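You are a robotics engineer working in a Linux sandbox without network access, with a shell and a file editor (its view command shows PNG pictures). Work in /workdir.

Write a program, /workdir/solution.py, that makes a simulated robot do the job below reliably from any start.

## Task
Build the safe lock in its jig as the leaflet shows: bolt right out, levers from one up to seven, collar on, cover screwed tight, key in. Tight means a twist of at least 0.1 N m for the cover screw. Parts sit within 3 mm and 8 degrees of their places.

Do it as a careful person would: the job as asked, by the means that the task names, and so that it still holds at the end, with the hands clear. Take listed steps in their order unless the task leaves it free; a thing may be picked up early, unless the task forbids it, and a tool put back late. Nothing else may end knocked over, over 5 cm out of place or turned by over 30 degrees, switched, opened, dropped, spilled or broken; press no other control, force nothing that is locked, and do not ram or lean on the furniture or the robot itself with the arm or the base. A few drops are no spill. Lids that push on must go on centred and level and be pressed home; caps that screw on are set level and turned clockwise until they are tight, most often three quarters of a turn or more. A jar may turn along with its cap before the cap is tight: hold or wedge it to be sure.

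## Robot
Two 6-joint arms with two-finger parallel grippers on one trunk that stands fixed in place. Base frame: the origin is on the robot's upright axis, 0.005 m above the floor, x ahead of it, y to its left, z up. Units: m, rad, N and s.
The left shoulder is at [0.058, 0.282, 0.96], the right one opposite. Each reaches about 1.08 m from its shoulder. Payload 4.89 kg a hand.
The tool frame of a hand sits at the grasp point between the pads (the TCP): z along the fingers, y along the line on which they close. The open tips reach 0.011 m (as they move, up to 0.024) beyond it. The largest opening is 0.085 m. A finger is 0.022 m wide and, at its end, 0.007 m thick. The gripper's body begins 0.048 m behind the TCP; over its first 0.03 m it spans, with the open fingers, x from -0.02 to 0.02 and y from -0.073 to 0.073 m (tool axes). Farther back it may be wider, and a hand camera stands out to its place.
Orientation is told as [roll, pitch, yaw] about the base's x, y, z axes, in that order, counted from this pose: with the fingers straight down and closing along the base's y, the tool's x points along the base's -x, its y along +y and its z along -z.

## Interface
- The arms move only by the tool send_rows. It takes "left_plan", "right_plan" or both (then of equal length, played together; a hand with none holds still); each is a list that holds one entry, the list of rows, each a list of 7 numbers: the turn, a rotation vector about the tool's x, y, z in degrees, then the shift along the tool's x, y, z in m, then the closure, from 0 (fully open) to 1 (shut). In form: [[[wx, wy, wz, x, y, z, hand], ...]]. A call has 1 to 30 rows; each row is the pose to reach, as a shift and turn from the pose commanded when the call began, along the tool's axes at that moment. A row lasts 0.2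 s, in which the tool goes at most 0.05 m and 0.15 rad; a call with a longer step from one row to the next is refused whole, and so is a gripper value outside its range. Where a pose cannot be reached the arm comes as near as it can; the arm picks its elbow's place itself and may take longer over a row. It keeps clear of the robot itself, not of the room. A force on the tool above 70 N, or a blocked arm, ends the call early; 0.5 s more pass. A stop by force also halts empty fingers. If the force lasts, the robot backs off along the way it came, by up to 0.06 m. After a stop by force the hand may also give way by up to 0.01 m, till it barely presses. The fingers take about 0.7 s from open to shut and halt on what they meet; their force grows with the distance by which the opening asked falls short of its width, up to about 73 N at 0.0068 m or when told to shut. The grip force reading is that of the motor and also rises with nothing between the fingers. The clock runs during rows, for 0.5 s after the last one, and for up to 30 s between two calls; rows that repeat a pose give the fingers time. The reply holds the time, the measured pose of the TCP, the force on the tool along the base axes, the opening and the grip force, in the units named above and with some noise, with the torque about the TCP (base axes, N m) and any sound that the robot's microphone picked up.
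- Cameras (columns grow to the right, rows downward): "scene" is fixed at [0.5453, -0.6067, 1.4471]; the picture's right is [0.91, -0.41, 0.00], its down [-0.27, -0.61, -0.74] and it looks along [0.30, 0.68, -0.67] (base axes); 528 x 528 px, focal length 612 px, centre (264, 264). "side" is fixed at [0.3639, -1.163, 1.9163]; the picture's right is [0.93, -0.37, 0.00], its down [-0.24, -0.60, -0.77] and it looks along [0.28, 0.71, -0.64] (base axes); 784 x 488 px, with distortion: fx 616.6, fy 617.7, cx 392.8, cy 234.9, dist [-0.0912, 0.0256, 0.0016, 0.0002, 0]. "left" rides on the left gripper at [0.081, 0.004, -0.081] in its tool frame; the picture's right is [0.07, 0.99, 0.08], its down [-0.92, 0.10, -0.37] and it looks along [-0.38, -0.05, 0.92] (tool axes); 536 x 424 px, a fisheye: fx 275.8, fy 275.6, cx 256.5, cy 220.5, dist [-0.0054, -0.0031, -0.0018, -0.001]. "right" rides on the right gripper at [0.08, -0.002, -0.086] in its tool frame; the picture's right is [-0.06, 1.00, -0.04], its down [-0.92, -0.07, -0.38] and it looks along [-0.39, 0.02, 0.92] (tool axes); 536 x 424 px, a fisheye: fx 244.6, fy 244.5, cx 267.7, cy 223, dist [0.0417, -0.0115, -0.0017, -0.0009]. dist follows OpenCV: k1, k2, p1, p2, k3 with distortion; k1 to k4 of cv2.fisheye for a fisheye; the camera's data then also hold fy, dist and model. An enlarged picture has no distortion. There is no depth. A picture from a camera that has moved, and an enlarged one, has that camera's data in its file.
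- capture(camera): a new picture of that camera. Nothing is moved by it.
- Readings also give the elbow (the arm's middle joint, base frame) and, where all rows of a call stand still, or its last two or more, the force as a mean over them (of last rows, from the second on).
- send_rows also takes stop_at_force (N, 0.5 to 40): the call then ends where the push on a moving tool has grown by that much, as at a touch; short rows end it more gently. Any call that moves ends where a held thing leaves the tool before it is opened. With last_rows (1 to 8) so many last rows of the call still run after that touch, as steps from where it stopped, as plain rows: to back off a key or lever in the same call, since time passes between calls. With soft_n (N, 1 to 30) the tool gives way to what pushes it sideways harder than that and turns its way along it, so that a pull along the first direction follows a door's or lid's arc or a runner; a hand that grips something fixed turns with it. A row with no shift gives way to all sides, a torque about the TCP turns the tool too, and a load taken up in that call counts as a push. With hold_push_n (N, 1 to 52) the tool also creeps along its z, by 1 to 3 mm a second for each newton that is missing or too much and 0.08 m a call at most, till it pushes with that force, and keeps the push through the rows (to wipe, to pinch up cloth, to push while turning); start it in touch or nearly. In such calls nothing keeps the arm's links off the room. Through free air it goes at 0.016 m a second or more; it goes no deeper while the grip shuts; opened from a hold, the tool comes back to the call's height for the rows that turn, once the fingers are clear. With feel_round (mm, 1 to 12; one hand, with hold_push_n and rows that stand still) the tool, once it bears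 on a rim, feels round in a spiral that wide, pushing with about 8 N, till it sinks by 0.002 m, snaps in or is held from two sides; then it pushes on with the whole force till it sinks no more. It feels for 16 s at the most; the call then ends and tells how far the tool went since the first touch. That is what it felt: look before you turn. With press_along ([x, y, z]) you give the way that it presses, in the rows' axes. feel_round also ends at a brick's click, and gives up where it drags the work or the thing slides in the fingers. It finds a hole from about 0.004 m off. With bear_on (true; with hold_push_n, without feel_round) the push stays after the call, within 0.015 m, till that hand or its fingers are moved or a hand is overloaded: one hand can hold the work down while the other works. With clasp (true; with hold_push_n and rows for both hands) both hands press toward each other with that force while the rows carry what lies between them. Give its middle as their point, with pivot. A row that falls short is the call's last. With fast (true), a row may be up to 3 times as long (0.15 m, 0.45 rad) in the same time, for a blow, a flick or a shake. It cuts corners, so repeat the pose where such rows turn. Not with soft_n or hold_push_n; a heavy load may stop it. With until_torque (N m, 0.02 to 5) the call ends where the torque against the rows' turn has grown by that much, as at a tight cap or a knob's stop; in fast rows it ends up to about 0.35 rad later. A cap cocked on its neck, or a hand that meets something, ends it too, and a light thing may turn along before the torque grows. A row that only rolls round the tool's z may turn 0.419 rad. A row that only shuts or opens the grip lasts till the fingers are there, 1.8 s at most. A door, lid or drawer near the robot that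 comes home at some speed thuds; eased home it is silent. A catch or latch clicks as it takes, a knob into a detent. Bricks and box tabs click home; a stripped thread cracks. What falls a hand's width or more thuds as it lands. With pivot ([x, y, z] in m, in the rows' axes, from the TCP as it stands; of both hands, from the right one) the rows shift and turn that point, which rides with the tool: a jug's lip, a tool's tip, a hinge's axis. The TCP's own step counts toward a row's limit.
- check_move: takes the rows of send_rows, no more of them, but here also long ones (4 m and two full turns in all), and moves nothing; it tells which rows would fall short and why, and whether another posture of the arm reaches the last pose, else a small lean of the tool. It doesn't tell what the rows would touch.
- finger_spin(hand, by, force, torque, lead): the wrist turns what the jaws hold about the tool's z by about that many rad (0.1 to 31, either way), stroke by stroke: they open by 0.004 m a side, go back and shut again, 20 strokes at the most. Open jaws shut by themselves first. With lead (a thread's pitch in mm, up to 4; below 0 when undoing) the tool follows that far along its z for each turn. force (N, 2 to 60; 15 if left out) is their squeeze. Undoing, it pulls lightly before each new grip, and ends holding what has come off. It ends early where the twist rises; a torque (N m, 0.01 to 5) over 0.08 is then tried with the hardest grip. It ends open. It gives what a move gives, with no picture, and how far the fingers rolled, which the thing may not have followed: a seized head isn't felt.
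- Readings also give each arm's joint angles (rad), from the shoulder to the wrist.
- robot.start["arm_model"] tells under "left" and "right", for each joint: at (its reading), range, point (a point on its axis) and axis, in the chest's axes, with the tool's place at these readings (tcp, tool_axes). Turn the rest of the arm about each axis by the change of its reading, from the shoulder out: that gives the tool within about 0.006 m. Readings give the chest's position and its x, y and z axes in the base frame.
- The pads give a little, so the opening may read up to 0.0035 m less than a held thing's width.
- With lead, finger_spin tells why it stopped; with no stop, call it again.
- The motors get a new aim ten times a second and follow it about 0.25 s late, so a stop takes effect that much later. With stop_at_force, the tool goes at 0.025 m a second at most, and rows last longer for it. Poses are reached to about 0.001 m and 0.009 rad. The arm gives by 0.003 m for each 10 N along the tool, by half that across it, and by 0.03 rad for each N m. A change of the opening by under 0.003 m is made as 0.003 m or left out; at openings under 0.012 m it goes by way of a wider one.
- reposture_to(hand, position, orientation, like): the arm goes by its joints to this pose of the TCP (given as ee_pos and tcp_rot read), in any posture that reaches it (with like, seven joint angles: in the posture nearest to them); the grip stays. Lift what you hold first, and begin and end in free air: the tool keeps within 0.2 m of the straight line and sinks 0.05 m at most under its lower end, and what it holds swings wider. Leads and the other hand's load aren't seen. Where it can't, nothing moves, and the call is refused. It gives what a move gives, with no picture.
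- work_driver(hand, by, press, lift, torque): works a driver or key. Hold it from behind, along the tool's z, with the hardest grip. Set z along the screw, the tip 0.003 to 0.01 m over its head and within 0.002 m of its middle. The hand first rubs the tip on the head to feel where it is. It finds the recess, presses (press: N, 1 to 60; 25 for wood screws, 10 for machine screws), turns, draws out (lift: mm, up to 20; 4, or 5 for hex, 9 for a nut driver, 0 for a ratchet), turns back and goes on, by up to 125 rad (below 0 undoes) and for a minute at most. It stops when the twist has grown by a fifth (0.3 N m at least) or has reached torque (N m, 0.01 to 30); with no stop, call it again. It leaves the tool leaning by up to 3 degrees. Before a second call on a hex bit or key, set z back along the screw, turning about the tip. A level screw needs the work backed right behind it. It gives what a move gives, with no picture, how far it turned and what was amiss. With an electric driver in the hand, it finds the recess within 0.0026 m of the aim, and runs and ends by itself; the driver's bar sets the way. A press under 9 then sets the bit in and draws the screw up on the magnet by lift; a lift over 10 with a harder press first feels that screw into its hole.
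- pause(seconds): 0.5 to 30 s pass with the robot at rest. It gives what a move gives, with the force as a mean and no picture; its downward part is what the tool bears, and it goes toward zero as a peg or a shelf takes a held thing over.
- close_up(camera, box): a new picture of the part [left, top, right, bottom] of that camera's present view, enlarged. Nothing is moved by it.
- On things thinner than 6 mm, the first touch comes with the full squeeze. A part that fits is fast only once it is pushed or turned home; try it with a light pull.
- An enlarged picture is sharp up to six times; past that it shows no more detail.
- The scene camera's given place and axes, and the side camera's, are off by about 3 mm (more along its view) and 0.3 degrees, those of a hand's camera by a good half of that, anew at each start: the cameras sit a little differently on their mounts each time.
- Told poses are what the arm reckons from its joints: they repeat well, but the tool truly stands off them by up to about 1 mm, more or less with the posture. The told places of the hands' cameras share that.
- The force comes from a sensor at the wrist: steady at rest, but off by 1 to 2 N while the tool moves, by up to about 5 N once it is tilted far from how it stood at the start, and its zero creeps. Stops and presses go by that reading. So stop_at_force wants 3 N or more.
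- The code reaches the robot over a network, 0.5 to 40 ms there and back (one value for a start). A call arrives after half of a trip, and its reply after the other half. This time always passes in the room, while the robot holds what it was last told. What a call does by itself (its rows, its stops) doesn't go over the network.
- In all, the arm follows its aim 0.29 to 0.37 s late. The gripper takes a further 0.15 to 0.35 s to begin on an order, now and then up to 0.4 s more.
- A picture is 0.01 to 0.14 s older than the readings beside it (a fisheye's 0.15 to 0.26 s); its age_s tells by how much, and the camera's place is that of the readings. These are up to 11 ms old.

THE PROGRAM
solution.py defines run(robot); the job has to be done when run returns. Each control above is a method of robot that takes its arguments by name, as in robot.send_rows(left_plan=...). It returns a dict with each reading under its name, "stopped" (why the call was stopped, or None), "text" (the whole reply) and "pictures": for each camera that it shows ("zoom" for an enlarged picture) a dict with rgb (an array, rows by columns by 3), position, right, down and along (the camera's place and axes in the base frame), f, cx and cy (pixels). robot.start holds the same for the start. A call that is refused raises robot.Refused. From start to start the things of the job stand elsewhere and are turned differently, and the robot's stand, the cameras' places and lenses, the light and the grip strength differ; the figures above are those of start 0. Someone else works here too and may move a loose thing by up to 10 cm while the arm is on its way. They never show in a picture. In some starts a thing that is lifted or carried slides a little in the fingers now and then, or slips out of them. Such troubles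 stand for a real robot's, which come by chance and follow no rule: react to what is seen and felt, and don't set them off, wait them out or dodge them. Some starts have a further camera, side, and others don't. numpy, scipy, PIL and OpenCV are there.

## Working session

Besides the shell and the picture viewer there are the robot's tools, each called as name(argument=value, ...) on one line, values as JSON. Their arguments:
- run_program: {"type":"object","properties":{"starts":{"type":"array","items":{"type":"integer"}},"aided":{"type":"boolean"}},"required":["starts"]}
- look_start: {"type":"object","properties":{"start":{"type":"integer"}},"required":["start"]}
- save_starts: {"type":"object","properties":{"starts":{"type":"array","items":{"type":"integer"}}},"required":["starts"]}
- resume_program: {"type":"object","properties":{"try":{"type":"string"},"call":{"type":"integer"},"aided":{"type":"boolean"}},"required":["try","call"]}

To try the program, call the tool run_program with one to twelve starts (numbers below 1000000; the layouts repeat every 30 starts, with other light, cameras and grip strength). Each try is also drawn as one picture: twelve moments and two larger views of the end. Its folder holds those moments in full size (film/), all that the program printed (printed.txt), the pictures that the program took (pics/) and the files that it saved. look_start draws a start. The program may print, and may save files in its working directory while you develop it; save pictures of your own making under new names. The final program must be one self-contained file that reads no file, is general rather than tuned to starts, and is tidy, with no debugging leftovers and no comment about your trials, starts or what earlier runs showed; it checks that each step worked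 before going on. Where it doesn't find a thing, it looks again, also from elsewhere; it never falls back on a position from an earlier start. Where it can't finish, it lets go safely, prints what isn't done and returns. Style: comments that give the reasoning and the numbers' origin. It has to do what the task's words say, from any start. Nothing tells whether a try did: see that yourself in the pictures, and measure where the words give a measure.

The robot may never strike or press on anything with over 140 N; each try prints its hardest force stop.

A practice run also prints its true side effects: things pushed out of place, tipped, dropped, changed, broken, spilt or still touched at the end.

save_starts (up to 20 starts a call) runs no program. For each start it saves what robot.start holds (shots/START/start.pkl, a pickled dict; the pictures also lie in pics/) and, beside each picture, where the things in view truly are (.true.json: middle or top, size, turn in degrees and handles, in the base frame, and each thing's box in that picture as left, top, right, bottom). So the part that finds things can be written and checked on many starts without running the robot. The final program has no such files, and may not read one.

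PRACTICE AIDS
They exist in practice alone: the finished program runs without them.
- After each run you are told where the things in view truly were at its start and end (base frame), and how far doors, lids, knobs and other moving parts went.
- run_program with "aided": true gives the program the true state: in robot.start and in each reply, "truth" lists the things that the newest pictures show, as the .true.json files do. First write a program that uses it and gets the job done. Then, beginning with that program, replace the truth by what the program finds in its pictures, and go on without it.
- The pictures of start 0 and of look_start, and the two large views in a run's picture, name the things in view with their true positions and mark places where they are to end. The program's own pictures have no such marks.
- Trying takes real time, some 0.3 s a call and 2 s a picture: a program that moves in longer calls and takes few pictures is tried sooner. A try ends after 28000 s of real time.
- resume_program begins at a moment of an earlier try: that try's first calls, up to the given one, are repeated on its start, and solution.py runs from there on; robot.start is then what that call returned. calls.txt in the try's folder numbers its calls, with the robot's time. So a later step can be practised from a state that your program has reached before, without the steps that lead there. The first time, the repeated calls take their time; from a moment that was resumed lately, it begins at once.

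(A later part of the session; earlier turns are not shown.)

```bash
cd /workdir && cat src/e_arm.py src/f_find.py
```

```text
# ---------------------------------------------------------------- the arms

DOWN = np.diag([-1.0, 1.0, -1.0, 1.0])  # the tool's axes at roll = pitch = yaw = 0
WIDEST = 0.085


def tip_depth(opening):
    """How far the fingertips lie beyond the TCP: they swing on 57 mm links, from 11 to 24 mm."""
    return np.sqrt(0.057 ** 2 - (opening / 2 - 0.0065) ** 2) - 0.0331


def tool_pose(place, yaw=0.0, lean=(0.0, 0.0)):
    """Fingers down, turned by yaw, then leant about the base's x and y."""
    return shift(*place) @ turn(*lean) @ turn(z=yaw) @ DOWN


def lean_of(pose):
    axis = np.array([pose[1, 2], -pose[0, 2]])
    return axis * np.arccos(np.clip(-pose[2, 2], -1, 1)) / max(norm(axis), 1e-9)


class Arm:
    """One arm with its gripper and camera. Poses are those of the TCP in the base frame."""

    def __init__(self, robot, side):
        self.robot = robot
        self.side = side
        self.mount_error = np.eye(4)
        self.read(robot.start)
        self.aim = self.pose
        self.opening = self.width
        self.load = None  # the thing in the fingers
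        self.case = None  # the case's pose as this arm reckons it
        self.lens = robot.start["pictures"][side]
        self.mount = inv(self.pose) @ View(self.lens).told

        model = robot.start["arm_model"][side]
        joints, pitch_axis = np.array(model["point"]), np.array(model["axis"][1])
        self.shoulder = joints[0] + robot.start["chest position"]
        self.span = sum(norm(np.cross(joints[b] - joints[a], pitch_axis)) for a, b in ((1, 3), (3, 4)))
        self.sideways = (joints[6] - joints[0]) @ pitch_axis
        self.wrist_link = norm(np.cross(joints[6] - joints[5], model["axis"][6]))
        self.hand_length = abs((model["tcp"] - joints[5]) @ model["axis"][6])
        self.roll_limit = model["range"][6][1]

    def read(self, reply):
        self.reply = reply
        self.pose = shift(*reply[self.side + "_ee_pos"])
        self.pose[:3, :3] = Rotation.from_euler("xyz", reply[self.side + "_tcp_rot"]).as_matrix()
        self.pose = self.pose @ DOWN
        self.width = reply[self.side + "_gripper_width"]
        self.force = np.array(reply.get(self.side + "_mean force", reply[self.side + "_contact_force"]))
        self.torque = np.array(reply[self.side + "_torque"])

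    def posture(self, pose):
        """For a pose: the reach left over (m), the last joint's roll, and the arm's heading."""
        wrist = place_of(pose) - self.hand_length * pose[:3, 2] - self.shoulder
        heading = np.arctan2(wrist[1], wrist[0]) - np.arcsin(np.clip(self.sideways / norm(wrist[:2]), -1, 1))
        pitch_axis = np.array([-np.sin(heading), np.cos(heading), 0])
        link = np.cross(pose[:3, 2], pitch_axis)
        link /= norm(link)
        spare = self.span - norm(np.cross(wrist - self.wrist_link * link, pitch_axis))
        return spare, np.arctan2(-pose[:3, 1] @ link, -pose[:3, 0] @ link), heading

    def reaches(self, pose, spare=0.008):
        """True if the elbow stays a little bent and the last joint off its stop."""
        left, roll, _ = self.posture(pose)
        return left > spare and abs(roll) < self.roll_limit - 5 * spare

    def unwound_yaw(self, pose):
        """The pose's yaw, counted as the last joint has to go, which cannot pass its stop."""
        _, roll, heading = self.posture(pose)
        yaw = yaw_of(turn(*-lean_of(pose)) @ pose @ DOWN)
        return roll + heading + wrap(yaw - roll - heading)

    def line(self, start, end, step=0.04, angle=0.135):
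        """Poses on the straight way, no farther apart than a row may go."""
        a, b = (np.r_[place_of(p), self.unwound_yaw(p), lean_of(p)] for p in (start, end))
        swing = abs(b[3] - a[3]) + norm(b[4:] - a[4:])
        count = max(1, int(np.ceil(max(norm(b[:3] - a[:3]) / step, swing / angle))))
        return [tool_pose(v[:3], v[3], v[4:]) for v in np.linspace(a, b, count + 1)[1:]]

    def follow(self, poses, rest=0, **options):
        """Send poses as rows, the last one `rest` more times. Returns why it stopped early, or None."""
        poses = list(poses) + [poses[-1]] * rest
        closure = float(np.clip(1 - self.opening / WIDEST, 0, 1))
        start = self.aim
        for first in range(0, len(poses), 30):
            batch = poses[first:first + 30]
            steps = [inv(self.aim) @ pose for pose in batch]
            rows = [[*(rotvec_of(s) / DEG).tolist(), *place_of(s).tolist(), closure] for s in steps]
            self.read(self.robot.send_rows(**{self.side + "_plan": [rows]}, **options))
            if self.reply["stopped"]:
                self.resume_from(self.aim, batch)
                return self.reply["stopped"]
            self.aim = batch[-1]
        self.trim_aim(*apart(start, self.aim))
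        return None

    def resume_from(self, start, poses):
        """After a stop the robot's aim lies on the rows' way, as far along as the tool got, or at the tool."""
        if "measured one" in self.reply["stopped"]:
            self.aim = self.pose
            return
        way = [start] + [p for a, b in zip((start, *poses), poses) for p in self.line(a, b, 0.1 * MM, 0.005)]
        self.aim = min(way, key=lambda p: norm(((p - self.pose) * (0.1, 0.1, 0.1, 1))))
        self.trim_aim(0, 0)

    def trim_aim(self, travelled, turned):
        """Rows count from the robot's aim, which it does not tell, so it is tracked here.

        The tool lands up to half a millimetre off its aim, at random, and ignores very small
        steps. So the tracked aim only leans toward the measured pose, and only after real moves.
        """
        distance, angle = apart(self.aim, self.pose)
        if norm(self.force) > 6 or norm(self.torque) > 0.4:
            return  # the arm is giving way to a load
        if distance > 3 * MM or angle > 0.025:
            self.aim = self.pose
            return
        error = inv(self.aim) @ self.pose
        self.aim = self.aim @ nudge(np.r_[0.3 * (travelled > 0.035) * place_of(error),
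                                          0.25 * (turned > 0.03) * rotvec_of(error)])

    def move(self, *poses, step=0.04, rest=0, **options):
        path = [p for start, end in zip((self.aim, *poses), poses) for p in self.line(start, end, step)]
        return self.follow(path, rest, **options)

    def align(self, pose, points, tolerance=0.45 * MM):
        """Go to a nearby pose so exactly that the given points of the tool frame are within tolerance."""
        wanted = apply(pose, points)
        for sign in (1, -1, 1.5, -1.5):
            miss = apply(self.pose, points) - wanted
            if norm(miss[:, :2], axis=1).max() < tolerance and abs(miss[:, 2]).max() < 2 * MM:
                return
            # A small detour makes the arm take up a correction that it would otherwise ignore.
            self.move(raised(pose, 2 * MM) @ nudge(sign * np.array([MM, MM, 0, 0, 0, 0.025])), pose, step=0.01, rest=1)

    def feel(self, pose, force=4.0, step=1.2 * MM):
        """Go slowly, and stop at a touch: short rows keep the push small until the stop takes effect."""
        return self.move(pose, step=step, stop_at_force=force)

    def touch_down(self, pose):
        """Feel down toward a pose, and end bearing lightly on what is met. True if something was."""
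        free = self.force[2]
        if not self.feel(pose):
            return False
        for _ in range(4):  # the stop has backed the hand off by a millimetre or two
            self.move(raised(self.aim, -0.9 * MM), rest=2)
            dbg('    touch z %.2f F %.1f' % (self.pose[2, 3] / MM, self.force[2] - free))
            if self.force[2] - free > 2.0:
                break
        return True

    def grip(self, opening):
        self.opening = opening
        self.follow([self.aim], rest=2)

    def camera_at(self, pose):
        view = View(self.lens)
        view.pose = pose @ self.mount @ self.mount_error
        return view

    def look(self, points=None):
        """A picture from the hand; enlarged on the given points, if any."""
        if points is None:
            picture = self.robot.capture(camera=self.side)["pictures"][self.side]
        else:
            camera = self.camera_at(self.pose)
            pixels = np.clip(camera.pixels(points), 30, camera.size - 30)
            middle = (pixels.min(axis=0) + pixels.max(axis=0)) / 2
            half = np.maximum(pixels.max(axis=0) - middle, 28)  # a smaller box shows no more detail
            box = [int(v) for v in (*(middle - half), *(middle + half))]
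            picture = self.robot.close_up(camera=self.side, box=box)["pictures"]["zoom"]
        return View(picture, self.mount_error, [(hand_shape(self.width, 1.0), self.pose)])


# ---------------------------------------------------------------- finding things in pictures

def refine(shape, pose, view, spread, reach=2.5 * MM, hiders=(), axes=np.eye(4)):
    """The best pose near the given one, and its support. spread: three shifts and three turns, in axes."""
    centre = axes.copy()
    centre[:3, 3] = apply(pose, shape.points.mean(axis=0))
    from_centre, camera = inv(centre) @ pose, view.pose
    x, support = adjust(shape, [view], lambda x, _: (centre @ nudge(x) @ from_centre, camera), spread, reach, hiders)
    return centre @ nudge(x) @ from_centre, support


def best_fit(shape, guesses, view, spread, enough=2.0, **options):
    """Refine the guesses in turn, until one has enough support."""
    best = None, -1.0
    for guess in guesses:
        fit = refine(shape, guess, view, spread, **options)
        if fit[1] > best[1] + 0.02:  # between equal fits the earlier guess is the likelier
            best = fit
        if best[1] > enough:
            break
    return best


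def spread_of(sideways, height, tilt, yaw):
    """How far a pose may be off, from mm and degrees."""
    return np.array([sideways * MM, sideways * MM, height * MM, tilt * DEG, tilt * DEG, yaw * DEG])


def edge_directions(view, grid, height):
    """The picture seen from above on a level plane, as edge strength times exp(2i * edge direction)."""
    pixels = view.pixels(np.dstack([grid, np.full(grid.shape[:2], height)]))
    top_view = cv2.GaussianBlur(view.colours(pixels), (0, 0), 0.7)
    along_x, along_y = np.gradient(top_view, axis=(0, 1))
    slope = along_y - 1j * along_x
    faint = (1.2 * view.grain + 0.025 * top_view.mean(axis=2)) ** 2  # grain of the sensor and of the wood
    field = (slope ** 2).sum(axis=2) / ((abs(slope) ** 2).sum(axis=2) + 3 * faint)
    return field * view.frames(pixels)


def search(shape, lying, view, middle, half, yaws, count, cell):
    """Likely poses of a shape that lies as in `lying`, but shifted and turned anywhere in a square."""
    centre = apply(lying, shape.points.mean(axis=0))
    lying = shift(*-centre[:2]) @ lying
    points, tangents = shape.edges_from(apply(inv(lying), (0.001, 0.002, centre[2] + 2)))
    points, tangents = apply(lying, points), tangents @ lying[:3, :3].T
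    level = np.flatnonzero(abs(tangents[:, 2]) < 0.5)
    level = level[::max(1, len(level) // 130)]
    points, directions = points[level], np.arctan2(tangents[level, 1], tangents[level, 0])

    # Edges at different heights are looked up in top views of their own, which undoes the parallax.
    size, rim = int(2 * half / cell), int(norm(points[:, :2], axis=1).max() / cell) + 2
    ticks = (np.arange(size + 2 * rim) - rim) * cell - half
    grid = np.dstack(np.meshgrid(middle[0] + ticks, middle[1] + ticks, indexing="ij"))
    layers = np.round((points[:, 2].max() - points[:, 2]) / (4 * cell)).astype(int)
    agreement = {}
    for layer in np.unique(layers):
        field = edge_directions(view, grid, points[layers == layer, 2].mean())
        for k in range(12):
            agreement[layer, k] = (field * np.exp(-2j * np.pi * k / 12)).real.astype(np.float32)

    best, best_yaw = np.full((size, size), -np.inf, np.float32), np.zeros((size, size))
    for yaw in yaws:
        cells = np.round(apply(turn(z=yaw), points)[:, :2] / cell).astype(int) + rim
        bins = np.round((directions + yaw) * 12 / np.pi).astype(int) % 12
        score = np.zeros((size, size), np.float32)
        for (i, j), layer, k in zip(cells, layers, bins):
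            score += agreement[layer, k][i:i + size, j:j + size]
        best_yaw[score > best] = yaw
        best = np.maximum(best, score)

    found, gap = [], max(3, rim // 3)
    for _ in range(count):
        i, j = np.unravel_index(best.argmax(), best.shape)
        found.append((best[i, j] / len(points), shift(*grid[i + rim, j + rim]) @ turn(z=best_yaw[i, j]) @ lying))
        best[max(0, i - gap):i + gap, max(0, j - gap):j + gap] = -np.inf
    return found


def read_mark(view, pose, digit_height):
    """A numbered mark whose middle lies at pose: its digit's pattern and its ground colour."""
    across, up = np.meshgrid(np.linspace(-0.52, 0.52, 16), np.linspace(-0.62, 0.62, 20))
    patch = view.colours(view.pixels(apply(pose, np.dstack([across, up, 0 * up]) * digit_height)))
    ground = np.median(np.r_[patch[:, 0], patch[:, -1]], axis=0)
    pattern = cv2.GaussianBlur(norm(patch - ground, axis=2), (0, 0), 0.8)
    pattern -= pattern.mean()
    return pattern.ravel() / (norm(pattern) + 1e-6), np.log(np.maximum(ground, 0) + 20)


def mark_mismatch(a, b):
    """About 0 for the same digit on the same colour. Colour counts little, as paints and exposures differ."""
    tint = a[1] - b[1]
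    return 1 - a[0] @ b[0] + 0.15 * norm(tint - 0.8 * tint.mean())


def measure_belly(view, pose, scale):
    """How far a lever's belly stands out (mm): where the brass ends, going outwards."""
    bellies = np.arange(-1, 7.5, 0.1)
    x, y = np.meshgrid(np.linspace(27, 42, 20), -LEVER_SIDE - bellies)
    profile = view.colours(view.pixels(apply(pose, np.dstack([x, y, 0 * x + LEVER]) * scale * MM))).mean(axis=1)
    slope = norm(np.gradient(profile, axis=0), axis=1)
    peaks = np.flatnonzero((slope >= np.roll(slope, 1)) & (slope >= np.roll(slope, -1)) & (slope >= 0.5 * slope.max()))
    return float(np.clip(bellies[peaks[0]], 0.2, 7))
```

```bash
cd /workdir && cat src/g_job.py src/h_finder.py
```

```text
# ---------------------------------------------------------------- things and grips

class Thing:
    """Something on the bench. For a part of the lock, in mm at scale 1:

    seat: its place in the case's frame; mouth: the height there at which it begins to go in;
    fits: the points of its own frame that have to meet their counterparts.
    """

    def __init__(self, name, shape, seat=(0, 0, 0), mouth=0.0, fits=((0, 0, 0),)):
        self.name = name
        self.kind = name.split()[0]
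        self.shape = shape
        self.seat = shift(*np.multiply(seat, shape.unit))
        self.entry = (mouth - seat[2]) * shape.unit
        self.fits = np.multiply(fits, shape.unit)
        self.round = self.kind in ("collar", "screw")
        self.belly = None
        self.pose = None  # where it was last seen
        self.known = False  # whether it is believed to be there still
        self.in_hand = None  # its pose in the tool frame while it is held
        self.width = None  # between the pads, while it is held
        self.seated = False

    def middle(self, pose=None):
        return apply(self.pose if pose is None else pose, self.shape.points.mean(axis=0))

    def surround(self, margin):
        """Points that enclose it with a margin, to aim a close-up at."""
        points = apply(self.pose, self.shape.points[::5])
        return np.concatenate([points + margin * axis for axis in np.r_[np.eye(3), -np.eye(3)]])


class Grip:
    """A way to take a part: the tool's pose in the part's frame, and the width between the pads.

    The pads close on `point`, and their lowest corner lies at that point's height. With twist
    or offset the hand comes down a little askew or aside, and the closing fingers move the part.
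    """

    def __init__(self, point, yaw, width, gap, pitch=0.0, roll=0.0, twist=0.0, offset=0.0, cost=0.0):
        self.point, self.yaw, self.width, self.pitch, self.roll = point, yaw, width, pitch, roll
        self.twist, self.offset = twist, offset
        self.opening = round(max(0.0125, width + 2 * (gap + abs(offset) + 0.011 * abs(twist))), 3)
        self.cost = cost + 3 * abs(pitch) + 20 * abs(roll) + 12 * abs(twist) + 0.25 * abs(offset) / MM

    def tool(self):
        corner = 0.007 * abs(np.sin(self.pitch)) + 0.004 * (1 - np.cos(self.pitch)) + 0.02 * abs(np.sin(self.roll))
        return (tool_pose(self.point, self.yaw) @ shift(z=-corner) @ turn(y=self.pitch) @ turn(x=self.roll)
                @ shift(z=-tip_depth(self.width)))

    def approach(self, pose):
        askew = shift(*self.point) @ turn(z=self.twist) @ shift(*-self.point)
        return pose @ askew @ self.tool @ shift(y=self.offset)


def grips_for(part):
    """The ways to take a part that leave room for the fingers when it is put in."""
    unit = part.shape.unit
    pitches = np.array([0, 8, -8, 16, -16, 24, -24, 30, -30]) * DEG  # leaning extends the arm's reach
    twists = np.array([0, 5, -5, 10, -10]) * DEG  # for yaws at which the last joint meets its stop
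    if part.kind == "bolt":  # by the end of its head, which stays outside the case; the camera sees the slot
        return [Grip(np.array([96 * unit + 0.012, 0, 3 * MM]), 0.0, 26.9 * unit, gap * MM, pitch, 0, twist, cost=-gap / 4)
                for pitch in pitches for twist in twists for gap in (5, 2.5)]
    if part.kind == "cover":  # by the escutcheon, over the centre of mass
        return [Grip(np.array([0, 0, COVER * unit + 1.5 * MM]), yaw, 21 * unit, 5 * MM, pitch, 0, twist, cost=cost)
                for pitch in pitches for twist in twists for yaw, cost in ((90 * DEG, 0), (-90 * DEG, 4))]
    if part.kind == "key":  # by the faces of its bow; the camera sees the bit
        return [Grip(np.array([0, 0, 63 * unit]), yaw, 3.7 * unit, 6 * MM, pitch, 0, twist, cost=cost)
                for pitch in pitches for twist in twists for yaw, cost in ((90 * DEG, 0), (-90 * DEG, 4))]
    if part.round:
        low, width = ((SCREW - HEAD) * unit - 2 * MM, 10.2) if part.kind == "screw" else (-2.5 * MM, 15.4)
        lows = [(low, 0)] if part.kind == "screw" else [(low, 0), (0.5 * MM, 3)]
        return [Grip(np.array([0, 0, z]), yaw, width * unit, 3.5 * MM, pitch, cost=cost)
                for pitch in pitches for yaw in np.arange(0, 360, 15) * DEG for z, cost in lows]
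    grips = []  # a lever: by its edges, across the belly or beside the pivot hole
    for x, cost in ((30, 0), (37, 0.3), (44, 0.8), (6, 0.8), (0, 1.3)):
        belly = part.belly if x > 20 else 0
        for (low, shallow), gap, offset, pitch, roll in itertools.product(
                ((-3, 0), (0.4, 4)), (3, 1.6), (0, 2, -2, 4, -4), pitches, np.array([0, 5, -5, 10, -10]) * DEG):
            point = np.array([x * unit, -belly / 2 * unit, low * MM - 0.02 * abs(roll)])
            grips.append(Grip(point, np.pi, (2 * LEVER_SIDE + belly) * unit, gap * MM, pitch, roll, 0, offset * MM,
                              cost + shallow + (3 - gap) / 2))
    return grips


# ---------------------------------------------------------------- the job

WORK_SPOT = np.array([0.83, -0.03, 0.74])  # only where to look first: ahead, at the height of a workbench
SEEN = 0.5  # the least support of a fit that counts as having seen the thing


class Bench:
    """What is known of the bench, and moving and looking around over it."""

    def __init__(self, robot):
        self.robot = robot
        self.left, self.right = Arm(robot, "left"), Arm(robot, "right")
        self.arm = None  # the arm at work; the other one waits aside
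        self.scale = 1.0
        self.jig = Thing("jig", jig_shape(1.0))
        self.things = [self.jig]
        self.legend = {}

    @property
    def unit(self):
        return self.scale * MM

    @property
    def top(self):
        """The height of the bench."""
        return self.jig.pose[2, 3] + BENCH_Z * self.unit if self.jig.known else WORK_SPOT[2]

    def others(self, part=None):
        return [t for t in self.things if t.known and t is not part and t.in_hand is None]

    def hiders(self, part, pose=None):
        """Whatever may be in front of a part, drawn a little low so that what it lies on hides none of it."""
        return [(t.shape, raised(t.pose, -1.5 * MM)) for t in self.things if t.known and t is not part
                and t.kind != "tray" and norm(t.middle() - part.middle(pose)) < 0.12]

    # -- moving

    def use(self, arm):
        """Let this arm work, with the other one out of its way."""
        if arm is self.arm:
            return arm
        self.park(self.left if arm is self.right else self.right)
        self.arm = arm
        if arm.case is not None:
            self.jig.pose = arm.case
        elif self.jig.known:
            self.calibrate(measure_scale=False)
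        return arm

    def park(self, arm):
        self.travel(tool_pose((0.55, np.sign(arm.shoulder[1]) * 0.5, self.top + 0.25)), arm, rest=0)

    def travel(self, goal, arm=None, rest=2):
        """Up, across and down again, just over whatever stands near the way."""
        arm = arm or self.arm
        lowest, radius = hand_shape(0.02).points, 0.09
        if arm.load:
            carried = apply(arm.load.in_hand, arm.load.shape.points)
            lowest, radius = np.r_[lowest, carried], max(radius, norm(carried[:, :2], axis=1).max() + 0.025)
        level = self.top + (POST_TOP - BENCH_Z) * self.unit
        way = np.linspace(place_of(arm.aim), place_of(goal), 40)
        for thing in self.things:
            if thing.kind == "key" and thing is not arm.load:  # by far the tallest thing
                if not thing.known or norm((way - thing.middle())[:, :2], axis=1).min() < radius + 0.02:
                    level = self.top + 0.11
        ends = [raised(pose, max(0, level + 0.012 - apply(pose, lowest)[:, 2].min())) for pose in (arm.aim, goal)]
        distance, angle = apart(arm.aim, goal)
        if distance < 0.012 and angle < 0.15:
            ends = []
        if arm.move(*ends, goal, step=0.03 if arm.load else 0.045, rest=rest) and not arm.load:
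            raise Trouble("the arm met something on its way")

    def reachable(self, pose):
        """The pose, drawn toward the shoulder as far as the arm needs."""
        toward = (self.arm.shoulder - place_of(pose)) * (1, 1, 0)
        while self.arm.posture(pose)[0] < 0.012:
            pose = shift(*0.005 * toward / norm(toward)) @ pose
        return pose

    def overlook(self, spot, half, enlarge=True):
        """A picture of a square of the bench, from where the fingers hide none of it."""
        arm, height = self.arm, max(1.8 * half, 0.2)
        camera = np.array([spot[0] - 0.2 * height, spot[1], self.top + height])
        toward = (arm.shoulder - camera) * (1, 1, 0)
        toward /= norm(toward)
        for k in range(12):  # out of reach: stand back and lean
            pose = tool_pose(camera + 0.008 * k * toward, 0, 2 * DEG * k * np.array([-toward[1], toward[0]]))
            pose = pose @ shift(*-place_of(arm.mount))
            if arm.reaches(pose, 0.012):
                break
        arm.opening = WIDEST
        self.travel(self.reachable(pose))
        corners = np.c_[spot[:2] + circle(0, 0, 2.2 * half), np.full(32, self.top)]
        return arm.look(corners if enlarge else None)

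    # -- the jig, and with it the cameras' mounts, the kit's scale and the bench's height

    def find_jig(self):
        ahead, around = np.arange(-111, -68, 3) * DEG, np.arange(0, 360, 3) * DEG
        for step, yaws in (((0, 0), ahead), ((-0.05, -0.15), ahead), ((0, 0.15), around), ((-0.15, 0), around)):
            spot = WORK_SPOT[:2] + step
            view = self.overlook(spot - (0.05, 0), 0.18, enlarge=False)
            # In one picture a larger jig looks like a nearer one, so heights stand in for sizes.
            found = [search(self.jig.shape, shift(z=WORK_SPOT[2] + dz), view, spot, 0.24, yaws, 1, 1.6 * MM)[0]
                     for dz in np.arange(0.012, 0.07, 0.007)]
            guesses = [pose for _, pose in sorted(found, key=lambda f: -f[0])[:3]]
            pose, support = best_fit(self.jig.shape, guesses, view, spread_of(5, 8, 0.2, 3), reach=4 * MM)
            if support > SEEN:
                self.jig.pose, self.jig.known = pose, True
                return view
        raise Trouble("the jig was not found")

    def size_up_jig(self, first_view):
        """A second picture from much nearer tells size from distance."""
        eye = place_of(first_view.pose)
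        view = self.overlook(self.jig.middle(), 0.125)
        fits = []
        for scale in np.arange(0.93, 1.08, 0.01):
            guess = shift(*(scale - 1) * (place_of(self.jig.pose) - eye)) @ self.jig.pose
            pose, support = refine(jig_shape(scale), guess, view, spread_of(3, 4, 0.3, 1), 4 * MM)
            fits.append((support - 20 * apart(pose, guess)[0], scale, pose))
        _, self.scale, self.jig.pose = max(fits, key=lambda fit: fit[0])
        self.jig.shape = jig_shape(self.scale)

    def calibrate(self, measure_scale):
        """Find how the camera truly sits on this hand: the jig must look the same from all sides,
        and lie at the height at which the fingertips feel it."""
        arm, jig = self.arm, self.jig
        views, seen = [], []

        def look_from(pose):
            self.travel(self.reachable(pose))
            view = arm.look(jig.surround(0.004))
            guesses = [shift(*step) @ jig.pose for step in 3 * MM * np.r_[[(0, 0, 0)], np.eye(3), -np.eye(3)]]
            found, support = best_fit(jig.shape, guesses, view, spread_of(3, 3, 0.4, 0.5), 0.8,
                                      reach=4 * MM, hiders=self.hiders(jig))
            if support > SEEN:
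                views.append(view)
                seen.append(found)

        arm.opening = WIDEST
        side = np.sign(arm.shoulder[1])
        for place, yaw in (((0.0, 0.03 * side, 0.19), 0), ((-0.02, 0.02 * side, 0.085), 90 * side),
                           ((-0.02, 0, 0.085), -90 * side), ((-0.02, 0.05 * side, 0.06), 0)):
            look_from(tool_pose(place_of(jig.pose) + place, yaw * DEG))
        if len(views) < 3:
            raise Trouble("the jig could not be seen clearly")

        arm.opening = 0.013
        spot = apply(jig.pose, np.array([-60 * side, -68, PLATE_Z]) * self.unit)
        touch = self.reachable(raised(tool_pose(spot, yaw_of(jig.pose) + 90 * DEG), tip_depth(arm.opening)))
        self.travel(raised(touch, 0.009))
        if not arm.touch_down(raised(touch, -0.01)):
            raise Trouble("the jig was not felt where it was seen")
        rim = arm.pose[2, 3] - tip_depth(arm.width) - PLATE_Z * self.unit
        arm.move(raised(arm.aim, 0.05))

        # Unknowns: the mount's error (6), the case's x, y and yaw, and the scale's error.
        level = shift(*jig.pose[:2, 3], rim) @ turn(z=yaw_of(jig.pose))
        spread = np.array([2 * MM] * 3 + [0.004] * 3 + [0.01, 0.01, 0.05, 0.02 if measure_scale else 1e-5])
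        corners = np.c_[oblong(-60, 60, -70, 40), np.zeros(4)] * self.unit

        def case_of(x):
            return level @ shift(x[6], x[7]) @ turn(z=x[8])

        def misfit(unknowns):
            x = unknowns * spread
            misses = [apply(view.told @ nudge(x), (1 + x[9]) * apply(inv(view.pose) @ found, corners))
                      - apply(case_of(x), (1 + x[9]) * corners) for view, found in zip(views, seen)]
            return np.r_[np.ravel(misses) / (0.4 * MM), unknowns]

        x = least_squares(misfit, np.zeros(10), loss="soft_l1").x * spread
        arm.mount_error, arm.case = nudge(x), case_of(x)
        self.legend[arm] = [read_mark(views[-1], seen[-1] @ shift(*np.array([*dot, PLATE_Z]) * self.unit), 8.6 * self.unit)
                            for dot in DOTS]
        if measure_scale:
            self.scale *= 1 + x[9]
            jig.shape = jig_shape(self.scale)
        jig.pose = arm.case



class Finder(Bench):
    """Finding the lock's parts."""

    def survey(self):
        self.use(self.right)
        self.size_up_jig(self.find_jig())
        self.calibrate(measure_scale=True)
        self.list_parts()
        # The kit is laid out on both sides of the jig.
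        self.find([self.block, self.cover, self.bolt], apply(self.jig.pose, (0.25, -0.07, 0)), 0.18)
        self.find([self.key, *self.screws], self.block.middle(), 0.1)
        self.find([*self.levers, self.collar], apply(self.jig.pose, (-0.24, -0.03, 0)), 0.145)
        self.tray.pose = shift(*self.collar.pose[:2, 3], self.top) @ turn(z=yaw_of(self.jig.pose))
        self.tray.known = True

    def list_parts(self):
        scale = self.scale
        self.tray, self.block = Thing("tray", tray_shape()), Thing("block", block_shape(scale))
        self.bolt = Thing("bolt", bolt_shape(scale), (*POST, FLOOR_Z), POST_TOP, ((0, 0, 0), (93, 0, 0)))
        stack = FLOOR_Z + TAIL + LEVER * np.arange(8)
        self.levers = [Thing(f"lever {k + 1}", lever_shape(scale), (*POST, stack[k]), POST_TOP, ((0, 0, 0), (30, 0, 0)))
                       for k in range(7)]
        self.collar = Thing("collar", collar_shape(scale), (*POST, stack[7]), POST_TOP)
        self.cover = Thing("cover", cover_shape(scale), (0, 0, 0), POST_TOP, ((*POST, 0), (*DOWEL, 0)))
        self.screws = [Thing(f"screw {k + 1}", screw_shape(scale), (*hole, COVER + HEAD - SCREW), COVER)
                       for k, hole in enumerate(SCREW_HOLES)]
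        self.key = Thing("key", key_shape(scale), (*KEYHOLE, FLOOR_Z), ESCUTCHEON, ((0, 0, 0), (0, -11, 0)))
        self.parts = [self.bolt, *self.levers, self.collar, self.cover, *self.screws, self.key]
        self.things += [self.tray, self.block, *self.parts]

    def find(self, things, spot, half):
        """Look for things around a spot, then from beside it, then all over the bench."""
        looks = [(spot, half), (spot + (0.03, 0.03, 0), max(half, 0.14))]
        looks += [(spot + (x, y, 0), 0.1) for x, y in ((0.07, -0.07), (-0.07, -0.07), (-0.07, 0.07), (0.07, 0.07))]
        bench = [apply(self.jig.pose, (x, y, 0)) for x in np.arange(-0.45, 0.5, 0.18) for y in (-0.18, 0.02)]
        looks += [(place, 0.12) for place in sorted(bench, key=lambda place: norm(place - spot))]
        for spot, half in looks:
            side = apply(inv(self.jig.pose), spot)[0]
            if abs(side) > 0.12:
                self.use(self.right if side > 0 else self.left)
            view = self.overlook(spot, half)
            for thing in things:
                if not thing.known:
                    self.spot(thing, view, spot, 1.15 * half)
            if all(thing.known for thing in things):
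                return
        raise Trouble("not found: " + ", ".join(thing.name for thing in things if not thing.known))

    def rests_of(self, thing):
        """The heights over the bench (mm) at which a thing may lie, the usual one first."""
        if thing is self.block:
            return [0]
        usual = {"lever": [RAIL, TRAY], "collar": [RAIL, TRAY]}.get(thing.kind, [])
        return [*usual, 0, PLATE_Z - BENCH_Z, thing.seat[2, 3] / self.unit - BENCH_Z, -BENCH_Z]

    def guesses_for(self, thing, view, spot, half):
        """Groups of poses that a thing may have in a picture, the likeliest group first."""
        if thing.kind in ("key", "screw"):
            foot, yaws = (6.3, (0, 180, 90, 270)) if thing.kind == "key" else (19.2, (0,))
            yield [self.block.pose @ shift(*np.array([end * x, y, foot]) * self.unit) @ turn(z=yaw * DEG)
                   for end in (1, -1) for x, y in SOCKETS for yaw in yaws]
            return
        cell = {"lever": 0.8, "collar": 0.6}.get(thing.kind, 1.3) * MM
        if thing is self.block:  # screwed down in line with the jig
            yaws = yaw_of(self.jig.pose) + np.arange(-12, 13) * DEG
        else:
            yaws = [0.0] if thing.round else np.arange(0, 360, 3) * DEG
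        count = 12 if thing.kind == "lever" else 3
        for height in self.rests_of(thing):
            if (thing.kind, height) not in view.searches:
                lying = shift(z=self.top + height * self.unit)
                view.searches[thing.kind, height] = search(thing.shape, lying, view, spot, half, yaws, count, cell)
            yield [pose for score, pose in view.searches[thing.kind, height] if score > 0.2]

    def spot(self, thing, view, spot, half):
        """Take the best of the guesses that is clearly seen, is the right lever, and is nothing known already."""
        for guesses in self.guesses_for(thing, view, spot, half):
            best = SEEN
            for guess in guesses:
                middle = thing.middle(guess)
                if any(t.kind == thing.kind and not t.seated and norm(t.middle() - middle) < 0.012 for t in self.others()):
                    continue
                tilt = {"lever": 6, "key": 2}.get(thing.kind, 0.3)
                pose, support = best_fit(thing.shape, [guess], view, spread_of(3, 0.7, tilt, 4),
                                         hiders=self.hiders(thing, guess))
                if support > best and self.bears_its_mark(thing, view, pose):
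                    thing.pose, best = pose, support + 0.06  # a later guess has to be clearly better
            if best > SEEN:
                thing.known = True
                if thing.kind == "lever" and thing.belly is None:
                    thing.belly = measure_belly(view, thing.pose, self.scale)
                    thing.shape = lever_shape(self.scale, thing.belly)
                return

    def bears_its_mark(self, thing, view, pose):
        """A lever's number and colour must be more like its own in the jig's legend than like any other."""
        if thing.kind != "lever":
            return True
        mark = read_mark(view, pose @ shift(14.55 * self.unit, 0, LEVER * self.unit), 12 * self.unit)
        mismatches = [mark_mismatch(mark, known) for known in self.legend[self.arm]]
        return self.levers[int(np.argmin(mismatches))] is thing
```

```bash
cd /workdir && cat src/i_fitter.py src/k_screws.py src/z_dev.py
```

```text
SQUEEZE = 4 * MM  # asked under a part's width: about 35 N
LET_GO = 3.2 * MM  # asked over a part's width: the least change of the opening that the gripper makes
TIP_GAP = 0.8 * MM  # kept between the fingertips and what lies under them


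def bottom_of(tool, opening):
    """The height of the fingers' lowest point."""
    return apply(tool, hand_shape(round(opening, 3)).points)[:, 2].min()


class Fitter(Finder):
    """Taking the parts and putting them into the case."""

    # -- choosing a grip

    def crowding(self, tool, opening, part, things):
        """By how many mm the hand lacks 1.5 mm of room, summed over the bench and the things."""
        hand = hand_shape(round(opening, 3))
        points = apply(tool, hand.points)
        rooms = [points[:, 2].min() - self.top]
        for thing in things:
            if thing is not part and (thing is self.tray or norm(thing.middle() - place_of(tool)) < 0.16):
                rooms.append(min(thing.shape.distance(apply(inv(thing.pose), points)).min(),
                                 hand.distance(apply(inv(tool) @ thing.pose, thing.shape.points[::4])).min()))
        return sum(max(0, 1.5 - room / MM) for room in rooms)

    def stop_height(self, part, seat, in_hand, width):
        """How far over its seat a part is when the fingertips are as low as they may go."""
        floor = seat[2, 3] + (part.entry if part.kind == "screw" else 0)
        return floor + TIP_GAP - bottom_of(seat @ inv(in_hand), width)

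    def best_seat(self, arm, part, in_hand, width, spare=0.01):
        """The cost of putting in a part held like this, and its seat in the case's frame (None: out of reach)."""
        options = []
        for yaw in np.arange(0, 360, 15) * DEG if part.round else [0]:
            seat = part.seat @ turn(z=yaw)
            tool = self.jig.pose @ seat @ inv(in_hand)
            if arm.reaches(tool, spare) and arm.reaches(raised(tool, part.entry + 0.02), spare):
                options.append((0.2 * abs(arm.posture(tool)[1]) * part.round, seat, tool))
        best = np.inf, None
        for cost, seat, tool in sorted(options, key=lambda option: option[0]):
            if cost >= best[0]:
                break
            height = max(0, self.stop_height(part, self.jig.pose @ seat, in_hand, width))
            cost += 3 * self.crowding(raised(tool, height), width + LET_GO, part, [self.jig])
            best = min(best, (cost, seat), key=lambda option: option[0])
        return best

    def choose_grip(self, part, tried):
        """The arm and the grip that have reach and room both where the part lies and where it goes."""
        nearer = self.right if apply(inv(self.jig.pose), part.middle())[0] > 0 else self.left
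        options = [(grip.cost + 2 * (arm is not nearer) + (arm is not self.arm), arm, grip)
                   for arm in (self.left, self.right) for grip in grips_for(part)]
        best = np.inf, None, None
        for cost, arm, grip in sorted(options, key=lambda option: option[0]):
            if cost >= best[0]:
                break
            tool = grip.approach(part.pose)
            if tool[2, 2] > -0.6 or not (arm.reaches(tool) and arm.reaches(raised(tool, 0.06))):
                continue
            cost += sum(3 for other in tried if np.all(np.less(apart(other, tool), (1.5 * MM, 0.05))))
            cost += 3 * self.crowding(tool, grip.opening, part, self.others(part))
            if cost < best[0]:  # a grip that cannot put the part in can still bring it to a better place
                cost += min(15, self.best_seat(arm, part, inv(grip.tool), grip.width)[0])
            if cost < best[0]:
                best = cost, arm, grip
        if best[1] is None:
            raise Trouble(f"the {part.name} is out of reach")
        dbg('grip', part.name, best[1].side, 'cost %.1f' % best[0], {k: np.round(v, 4) for k, v in vars(best[2]).items() if k != 'tool' and np.any(v)})
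        return best[1:]

    # -- taking

    def look_closely(self, part):
        """Measure a part anew from just above it: it may have been moved meanwhile. True if it is there."""
        view = self.arm.look(part.surround(0.012))
        tilt = {"lever": 3, "key": 1.5}.get(part.kind, 0.3)
        pose, support = best_fit(part.shape, [part.pose], view, spread_of(2, 0.3, tilt, 3), hiders=self.hiders(part))
        part.known = support > SEEN and self.bears_its_mark(part, view, pose)
        if part.known:
            part.pose = pose
        return part.known

    def pick(self, part):
        tried = []
        for _ in range(10):
            if not part.known:
                if part.width: self.overlook(part.middle(), .1); raise Trouble('DROP ' + part.name)
                self.find([part], part.middle(), 0.1)
            arm, grip = self.choose_grip(part, tried)
            self.use(arm)
            planned = grip.approach(part.pose)
            lift = apply(part.pose, part.shape.points)[:, 2].max() - bottom_of(planned, grip.opening) + 0.008
            arm.opening = grip.opening
            self.travel(raised(planned, lift + 0.012))
            if not self.look_closely(part) or np.any(np.greater(apart(planned, grip.approach(part.pose)), (3 * MM, 0.08))):
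                continue
            tool = grip.approach(part.pose)
            tried.append(tool)
            arm.move(raised(tool, lift), step=0.01)
            if arm.feel(tool, step=2.5 * MM):
                dbg('touched at', (arm.pose - tool)[2, 3] / MM, arm.force)
                arm.move(raised(arm.aim, 0.7 * MM))
                if bottom_of(arm.pose, grip.opening) > apply(part.pose, grip.point)[2] + 4.2 * MM:
                    continue
            arm.grip(max(0.0, grip.width - (2 if part.kind in ("bolt", "cover") else 1) * SQUEEZE))
            dbg('gripped', part.name, 'width %.1f of %.1f' % (arm.width / MM, grip.width / MM), arm.reply[arm.side + '_grip_force'], arm.force)
            if -4 * MM < arm.width - grip.width < 2 * MM:
                # The pads centre the part and turn it in line with them; along them it stays where it was.
                miss = place_of(inv(tool) @ arm.pose)
                part.in_hand, part.width, arm.load = shift(-miss[0], 0, -miss[2]) @ inv(grip.tool), grip.width, part
                arm.move(raised(arm.aim, 0.026), step=0.008)
                if self.look_at_load(part):
                    return
            self.let_go(part, grip.opening)
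        raise Trouble(f"the {part.name} could not be taken")

    def look_at_load(self, part, height=None):
        """Measure how a part sits in the fingers. False if it is no longer there."""
        arm = self.arm
        part.pose = arm.pose @ part.in_hand
        view = arm.look(part.surround(0.012))
        hiders = self.hiders(part)
        spread = np.array([1.5 * MM, 0.5 * MM, 0.2 * MM, 0.01, 0.02, 0.02])
        pose, support = best_fit(part.shape, [part.pose], view, spread, hiders=hiders, axes=arm.pose)
        dbg('in hand', part.name, place_of(inv(arm.pose) @ pose - part.in_hand) / MM, rotvec_of(inv(arm.pose) @ pose @ inv(part.in_hand)) / DEG, 'w %.1f' % (arm.width / MM))
        if support < SEEN:
            return False
        part.pose, part.in_hand = pose, inv(arm.pose) @ pose
        return True

    def let_go(self, part, opening=None):
        arm = self.arm
        arm.grip(opening or max(0.0125, part.width + LET_GO))
        if arm.load:
            part.pose, part.in_hand, arm.load = arm.pose @ part.in_hand, None, None

    # -- putting in

    def look_at_case(self):
        """The case as the arm reckons it in this posture, which is up to a millimetre off any other."""
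        view = self.arm.look(self.jig.surround(0.0))
        pose, support = best_fit(self.jig.shape, [self.jig.pose], view, spread_of(1, 0.5, 0.15, 0.2),
                                 hiders=self.hiders(self.jig))
        return pose if support > SEEN else self.jig.pose

    def put_in(self, part):
        """Bring a held part over its seat, lower it and let it go. False if it has to be taken anew."""
        arm = self.arm
        for aside in ((0, 0), (0, 0), (1, 0), (-1, 0), (0, 1), (0, -1)):
            cost, place = self.best_seat(arm, part, part.in_hand, part.width, spare=0.002)
            if cost > 15:
                break
            hover = part.entry + 4 * MM
            self.travel(raised(self.jig.pose @ place, hover) @ inv(part.in_hand))
            if not self.look_at_load(part):
                self.let_go(part)
                part.known = False
                return False
            seat = self.look_at_case() @ place
            tool = seat @ shift(*np.multiply(aside, MM)) @ inv(part.in_hand)
            arm.align(raised(tool, hover), apply(part.in_hand, part.fits))
            dbg('aligned', (apply(inv(seat) @ arm.pose @ part.in_hand, part.fits) - part.fits)[:, :2].ravel() / MM)
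            lowest = max(-3 * MM, self.stop_height(part, seat, part.in_hand, part.width))
            stopped = arm.touch_down(raised(tool, lowest))
            height = (arm.pose - tool)[2, 3]
            dbg('lowered to %.1f of %.1f' % (height / MM, lowest / MM), bool(stopped), arm.force)
            if height < max(lowest, 6 * MM if part.kind == "screw" else 0) + 2 * MM:
                self.let_go(part)
                arm.move(raised(arm.aim, hover - height + 0.012), step=0.008, rest=1)
                part.seat = place
                return self.is_seated(part, seat)
            arm.move(raised(tool, hover), step=0.008)
        self.set_down(part)
        return False

    def is_seated(self, part, seat):
        """Look whether a part lies in its seat."""
        part.pose = raised(seat, 5 * MM) if part.kind == "screw" else seat
        view = self.arm.look(part.surround(0.012))
        pose, support = best_fit(part.shape, [part.pose], view, spread_of(1, 1, 1, 2), hiders=self.hiders(part))
        dbg('SEATED?', part.name, place_of(inv(seat) @ pose) / MM, rotvec_of(inv(seat) @ pose) / DEG)
        part.pose = pose
        part.seated = True
        return True

    def set_down(self, part):
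        raise Trouble("set down " + part.name)

    def fit(self, part):
        for _ in range(6):
            self.pick(part)
            if self.put_in(part):
                return
        raise Trouble(f"the {part.name} would not go in")


PITCH = 1.0 * MM
TIGHT = 0.15  # N m: the 0.1 asked for, and more than twice the sensor's noise on top


class Builder(Fitter):
    """Screwing the cover down, with the fingers: at full grip the pads carry about 0.25 N m on a head."""

    def plan_strokes(self, spot, width):
        """The arm, its grip, and the yaws between which it can turn a screw, the larger first.

        An upright hand has nearly a whole turn. Farther away it has to lean, and has less.
        """
        for pitch in np.array([0, 5, 8, 12, 18]) * DEG:
            # A leaning pad takes the head near its lower corner.
            grip = Grip(np.zeros(3), 0.0, width, 0, pitch).tool @ shift(x=6 * MM * bool(pitch))
            grip = raised(grip, -bottom_of(grip, width))
            options = []
            for arm in (self.arm, self.left, self.right):
                yaws = arm.posture(shift(*spot) @ grip)[2] + np.arange(-2.8, 2.81, 0.1)
                able = [arm.reaches(shift(*spot) @ turn(z=yaw) @ grip) for yaw in yaws]
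                for ok, run in itertools.groupby(zip(able, yaws), key=lambda pair: pair[0]):
                    run = [yaw for _, yaw in run]
                    options.append((ok * len(run), arm, run[-1], run[0]))
            count, arm, first, last = max(options, key=lambda option: option[0])
            if count > 15:
                return arm, grip, first, last
        raise Trouble("a screw is out of reach")

    def swing(self, spot, angle, **options):
        """Turn the hand clockwise about the vertical through a spot."""
        arm = self.arm
        if norm(lean_of(arm.aim)) < 2 * DEG:  # a pure roll may have longer rows
            rows = [arm.aim @ turn(z=a) for a in np.linspace(0, angle, int(abs(angle) / 0.3) + 2)[1:]]
        else:
            rows = [shift(*spot) @ turn(z=-a) @ shift(*-spot) @ arm.aim
                    for a in np.linspace(0, angle, int(abs(angle) / 0.135) + 2)[1:]]
        return arm.follow(rows, **options)

    def tighten(self, screw):
        """Run a screw down stroke by stroke, until the wrist feels it tight.

        The seated head stands only 4 mm high: tips over 1.3 mm from the cover slide off it, and
        tips that the thread draws onto the cover rub and feign tightness. So the cover's height
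        is felt first, and each stroke ends before the gap is used up.
        """
        width = 10.2 * self.unit
        spot = apply(self.jig.pose @ screw.seat, (0, 0, screw.entry))
        arm, grip, first, last = self.plan_strokes(spot, width)
        dbg('strokes', arm.side, lean_of(grip), first, last)
        self.use(arm)
        arm.opening = width + 4 * MM
        self.travel(raised(shift(*spot) @ turn(z=(first + last) / 2) @ grip, 0.018))
        spot = apply(self.look_at_case() @ screw.seat, (0, 0, screw.entry))
        start = shift(*spot) @ turn(z=first) @ grip
        self.swing(spot, (last - first) / 2)
        arm.move(raised(start, 0.018), rest=2)
        if not arm.touch_down(raised(start, -0.004)) or abs((arm.pose - start)[2, 3]) > 2.5 * MM:
            raise Trouble(f"the cover was not felt beside {screw.name}")
        start[2, 3] = arm.pose[2, 3]

        height, turned = 1.0 * MM, 0.0
        for _ in range(60):
            arm.move(raised(start, 3 * MM), raised(start, height), step=0.004)
            arm.grip(0.0)
            gap, yaw = (arm.pose - start)[2, 3], arm.unwound_yaw(arm.pose)
            twist = 0.0
            if arm.width < width - 2 * MM:
                height -= 0.3 * MM
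            else:
                height += 0.5 * (1.0 * MM - gap)
                stroke = np.clip(2 * np.pi * (gap - 0.1 * MM) / PITCH, 0.6, first - last)
                self.swing(spot, stroke, until_torque=0.12)
                if yaw - arm.unwound_yaw(arm.pose) < min(stroke - 0.7, 1.5):
                    twist = self.wring(spot)
                turned += yaw - arm.unwound_yaw(arm.pose)
            dbg('stroke gap %.2f>%.2f w %.1f g %.0f turned %.2f twist %.2f' % (gap / MM, (arm.pose - start)[2, 3] / MM, arm.width / MM, arm.reply[arm.side + '_grip_force'], turned / 2 / np.pi, twist), arm.force)
            arm.grip(width + 4 * MM)
            if twist > TIGHT or turned > 24 * np.pi:
                break
            self.swing(spot, arm.unwound_yaw(arm.aim) - first)
        arm.move(raised(arm.aim, 0.018), step=0.008, rest=2)
        if twist <= TIGHT:
            raise Trouble(f"{screw.name} did not come tight")

    def wring(self, spot):
        """Turn on in small steps until the pads slip. Returns the twist that they held (N m)."""
        twists = [0.0]
        while len(twists) < 6 and max(twists) < 0.35:
            self.swing(spot, 0.12)
            twists.append(self.arm.torque[2])
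        dbg('wring', np.array(twists))
        return np.mean(sorted(twists)[-2:])


def run(robot):
    job = Builder(robot)
    job.survey()
    for part in job.parts[:-1]:
        job.fit(part)
    for screw in job.screws:
        job.tighten(screw)
    job.fit(job.key)
    job.park(job.arm)

# ================= practice harness (not part of the final program) =================
import pickle,time,traceback,sys
np.set_printoptions(suppress=True,precision=2,linewidth=200,legacy='1.25')
_LOG=[];_FITS=[];_ROB=[None];_JOB=[];_DRAW=[]
def dbg(*a):
    r=_ROB[0];_LOG.append('[%d %.0fs] '%(r.n,r.clock)+' '.join(str(x) for x in a))
def pstr(p): return '(%.1f %.1f %.1f y%.1f t%.1f)'%(*place_of(p)*1e3,yaw_of(p)/DEG,tilt_of(p)/DEG) if p is not None else 'None'
class Rec:
    def __init__(s,r): s.r=r;s.start=r.start;s.Refused=r.Refused;s.calls=[];s.n=0;s.clock=0;s.truth={}
    def __getattr__(s,name):
        def f(**kw):
            try:o=getattr(s.r,name)(**kw)
            except s.Refused as e:
                s.n+=1;s.calls.append((name,kw,{'refused':str(e)}));dbg('REFUSED',e);raise
            s.n+=1;s.clock=o.get('clock',s.clock)
            s.calls.append((name,kw,{k:({c:{a:b for a,b in p.items() if a!='rgb'} for c,p in v.items()} if k=='pictures' else v) for k,v in o.items()}))
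            if o.get('pictures') and o.get('truth'):s.truth=o['truth']
            odd=[l for l in o['text'].split('\n') if not l.startswith(('left','right','chest','clock','taken','stops so far')) and 'of its own' not in l and 'as much as was asked' not in l]
            if odd:dbg('   !!',name,odd)
            if s.n>1200:raise RuntimeError('too many calls')
            return o
        return f
_bf=best_fit
def best_fit(shape,guesses,view,spread,*a,**k):
    guesses=list(guesses);t=time.time();r=_bf(shape,guesses,view,spread,*a,**k)
    if r[0] is None:return r
    who=sys._getframe(1).f_code.co_name
    if who=='spot':return r
    _FITS.append((_ROB[0].n,who,shape,r[0],view,view.pose,k.get('hiders',()),guesses))
    _DRAW.append((_ROB[0].n,who,view.edges_of(shape,r[0],k.get('hiders',()))[1],r[0],view.pose))
    d=apart(r[0],guesses[0]);dbg('  fit#%d'%(len(_FITS)-1),who,'sup %.2f'%r[1],pstr(r[0]),'moved %.1fmm %.1fdeg'%(d[0]*1e3,d[1]/DEG));return r
_spot=Finder.spot
def _sp(self,thing,view,*a):
    t=time.time();_spot(self,thing,view,*a)
    if thing.known:
        dbg('spotted',thing.name,thing.belly,'%.1fs'%(time.time()-t));best_fit(thing.shape,[thing.pose],view,spread_of(.01,.01,.01,.01),hiders=self.hiders(thing))
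    else:dbg('not spotted',thing.name,'%.1fs'%(time.time()-t))
Finder.spot=_sp
_init=Bench.__init__
def _in(self,r):_init(self,r);_JOB.append(self)
Bench.__init__=_in
_CK={}
def _state(j):
    return dict(n=_ROB[0].n,scale=j.scale,arm=j.arm.side,arms={a.side:dict(mount_error=a.mount_error,case=a.case,aim=a.aim,pose=a.pose,opening=a.opening,width=a.width,force=a.force,torque=a.torque) for a in(j.left,j.right)},
      legend={a.side:l for a,l in j.legend.items()},things={t.name:dict(pose=t.pose,known=t.known,belly=t.belly,seated=t.seated) for t in j.things})
def _restore(j):
    s=_RESUME[1];j.scale=s['scale'];j.jig.shape=jig_shape(j.scale);j.list_parts();j.arm=getattr(j,s['arm'])
    for k,v in s['arms'].items():vars(getattr(j,k)).update(v)
    j.legend={getattr(j,k):v for k,v in s['legend'].items()}
    for t in j.things:
        vars(t).update(s['things'].get(t.name,{}))
        if t.belly is not None:t.shape=lever_shape(j.scale,t.belly)
_fit=Fitter.fit
def _f(self,part):
    if '_RESUME' in globals() and part.seated:return
    _CK[part.name]=_state(self);dbg('=====',part.name);_fit(self,part);_CK['after '+part.name]=_state(self)
Fitter.fit=_f
if '_RESUME' in globals():Finder.survey=_restore
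_run=run
def run(robot):
    r=_ROB[0]=Rec(robot)
    if "_RESUME" in globals():r.start=_RESUME[0]
    try:_run(r)
    except BaseException:
        dbg(traceback.format_exc()[-900:]);print(repr(sys.exc_info()[1]))
    dbg('END scale',_JOB[0].scale)
    if type(robot).__name__!='Replay':
        open('log.txt','w').write('\n'.join(_LOG)+'\n');pickle.dump((r.start,r.calls),open('rec.pkl','wb'));pickle.dump(_DRAW,open('fits.pkl','wb'));pickle.dump(_CK,open('ck.pkl','wb'))
```

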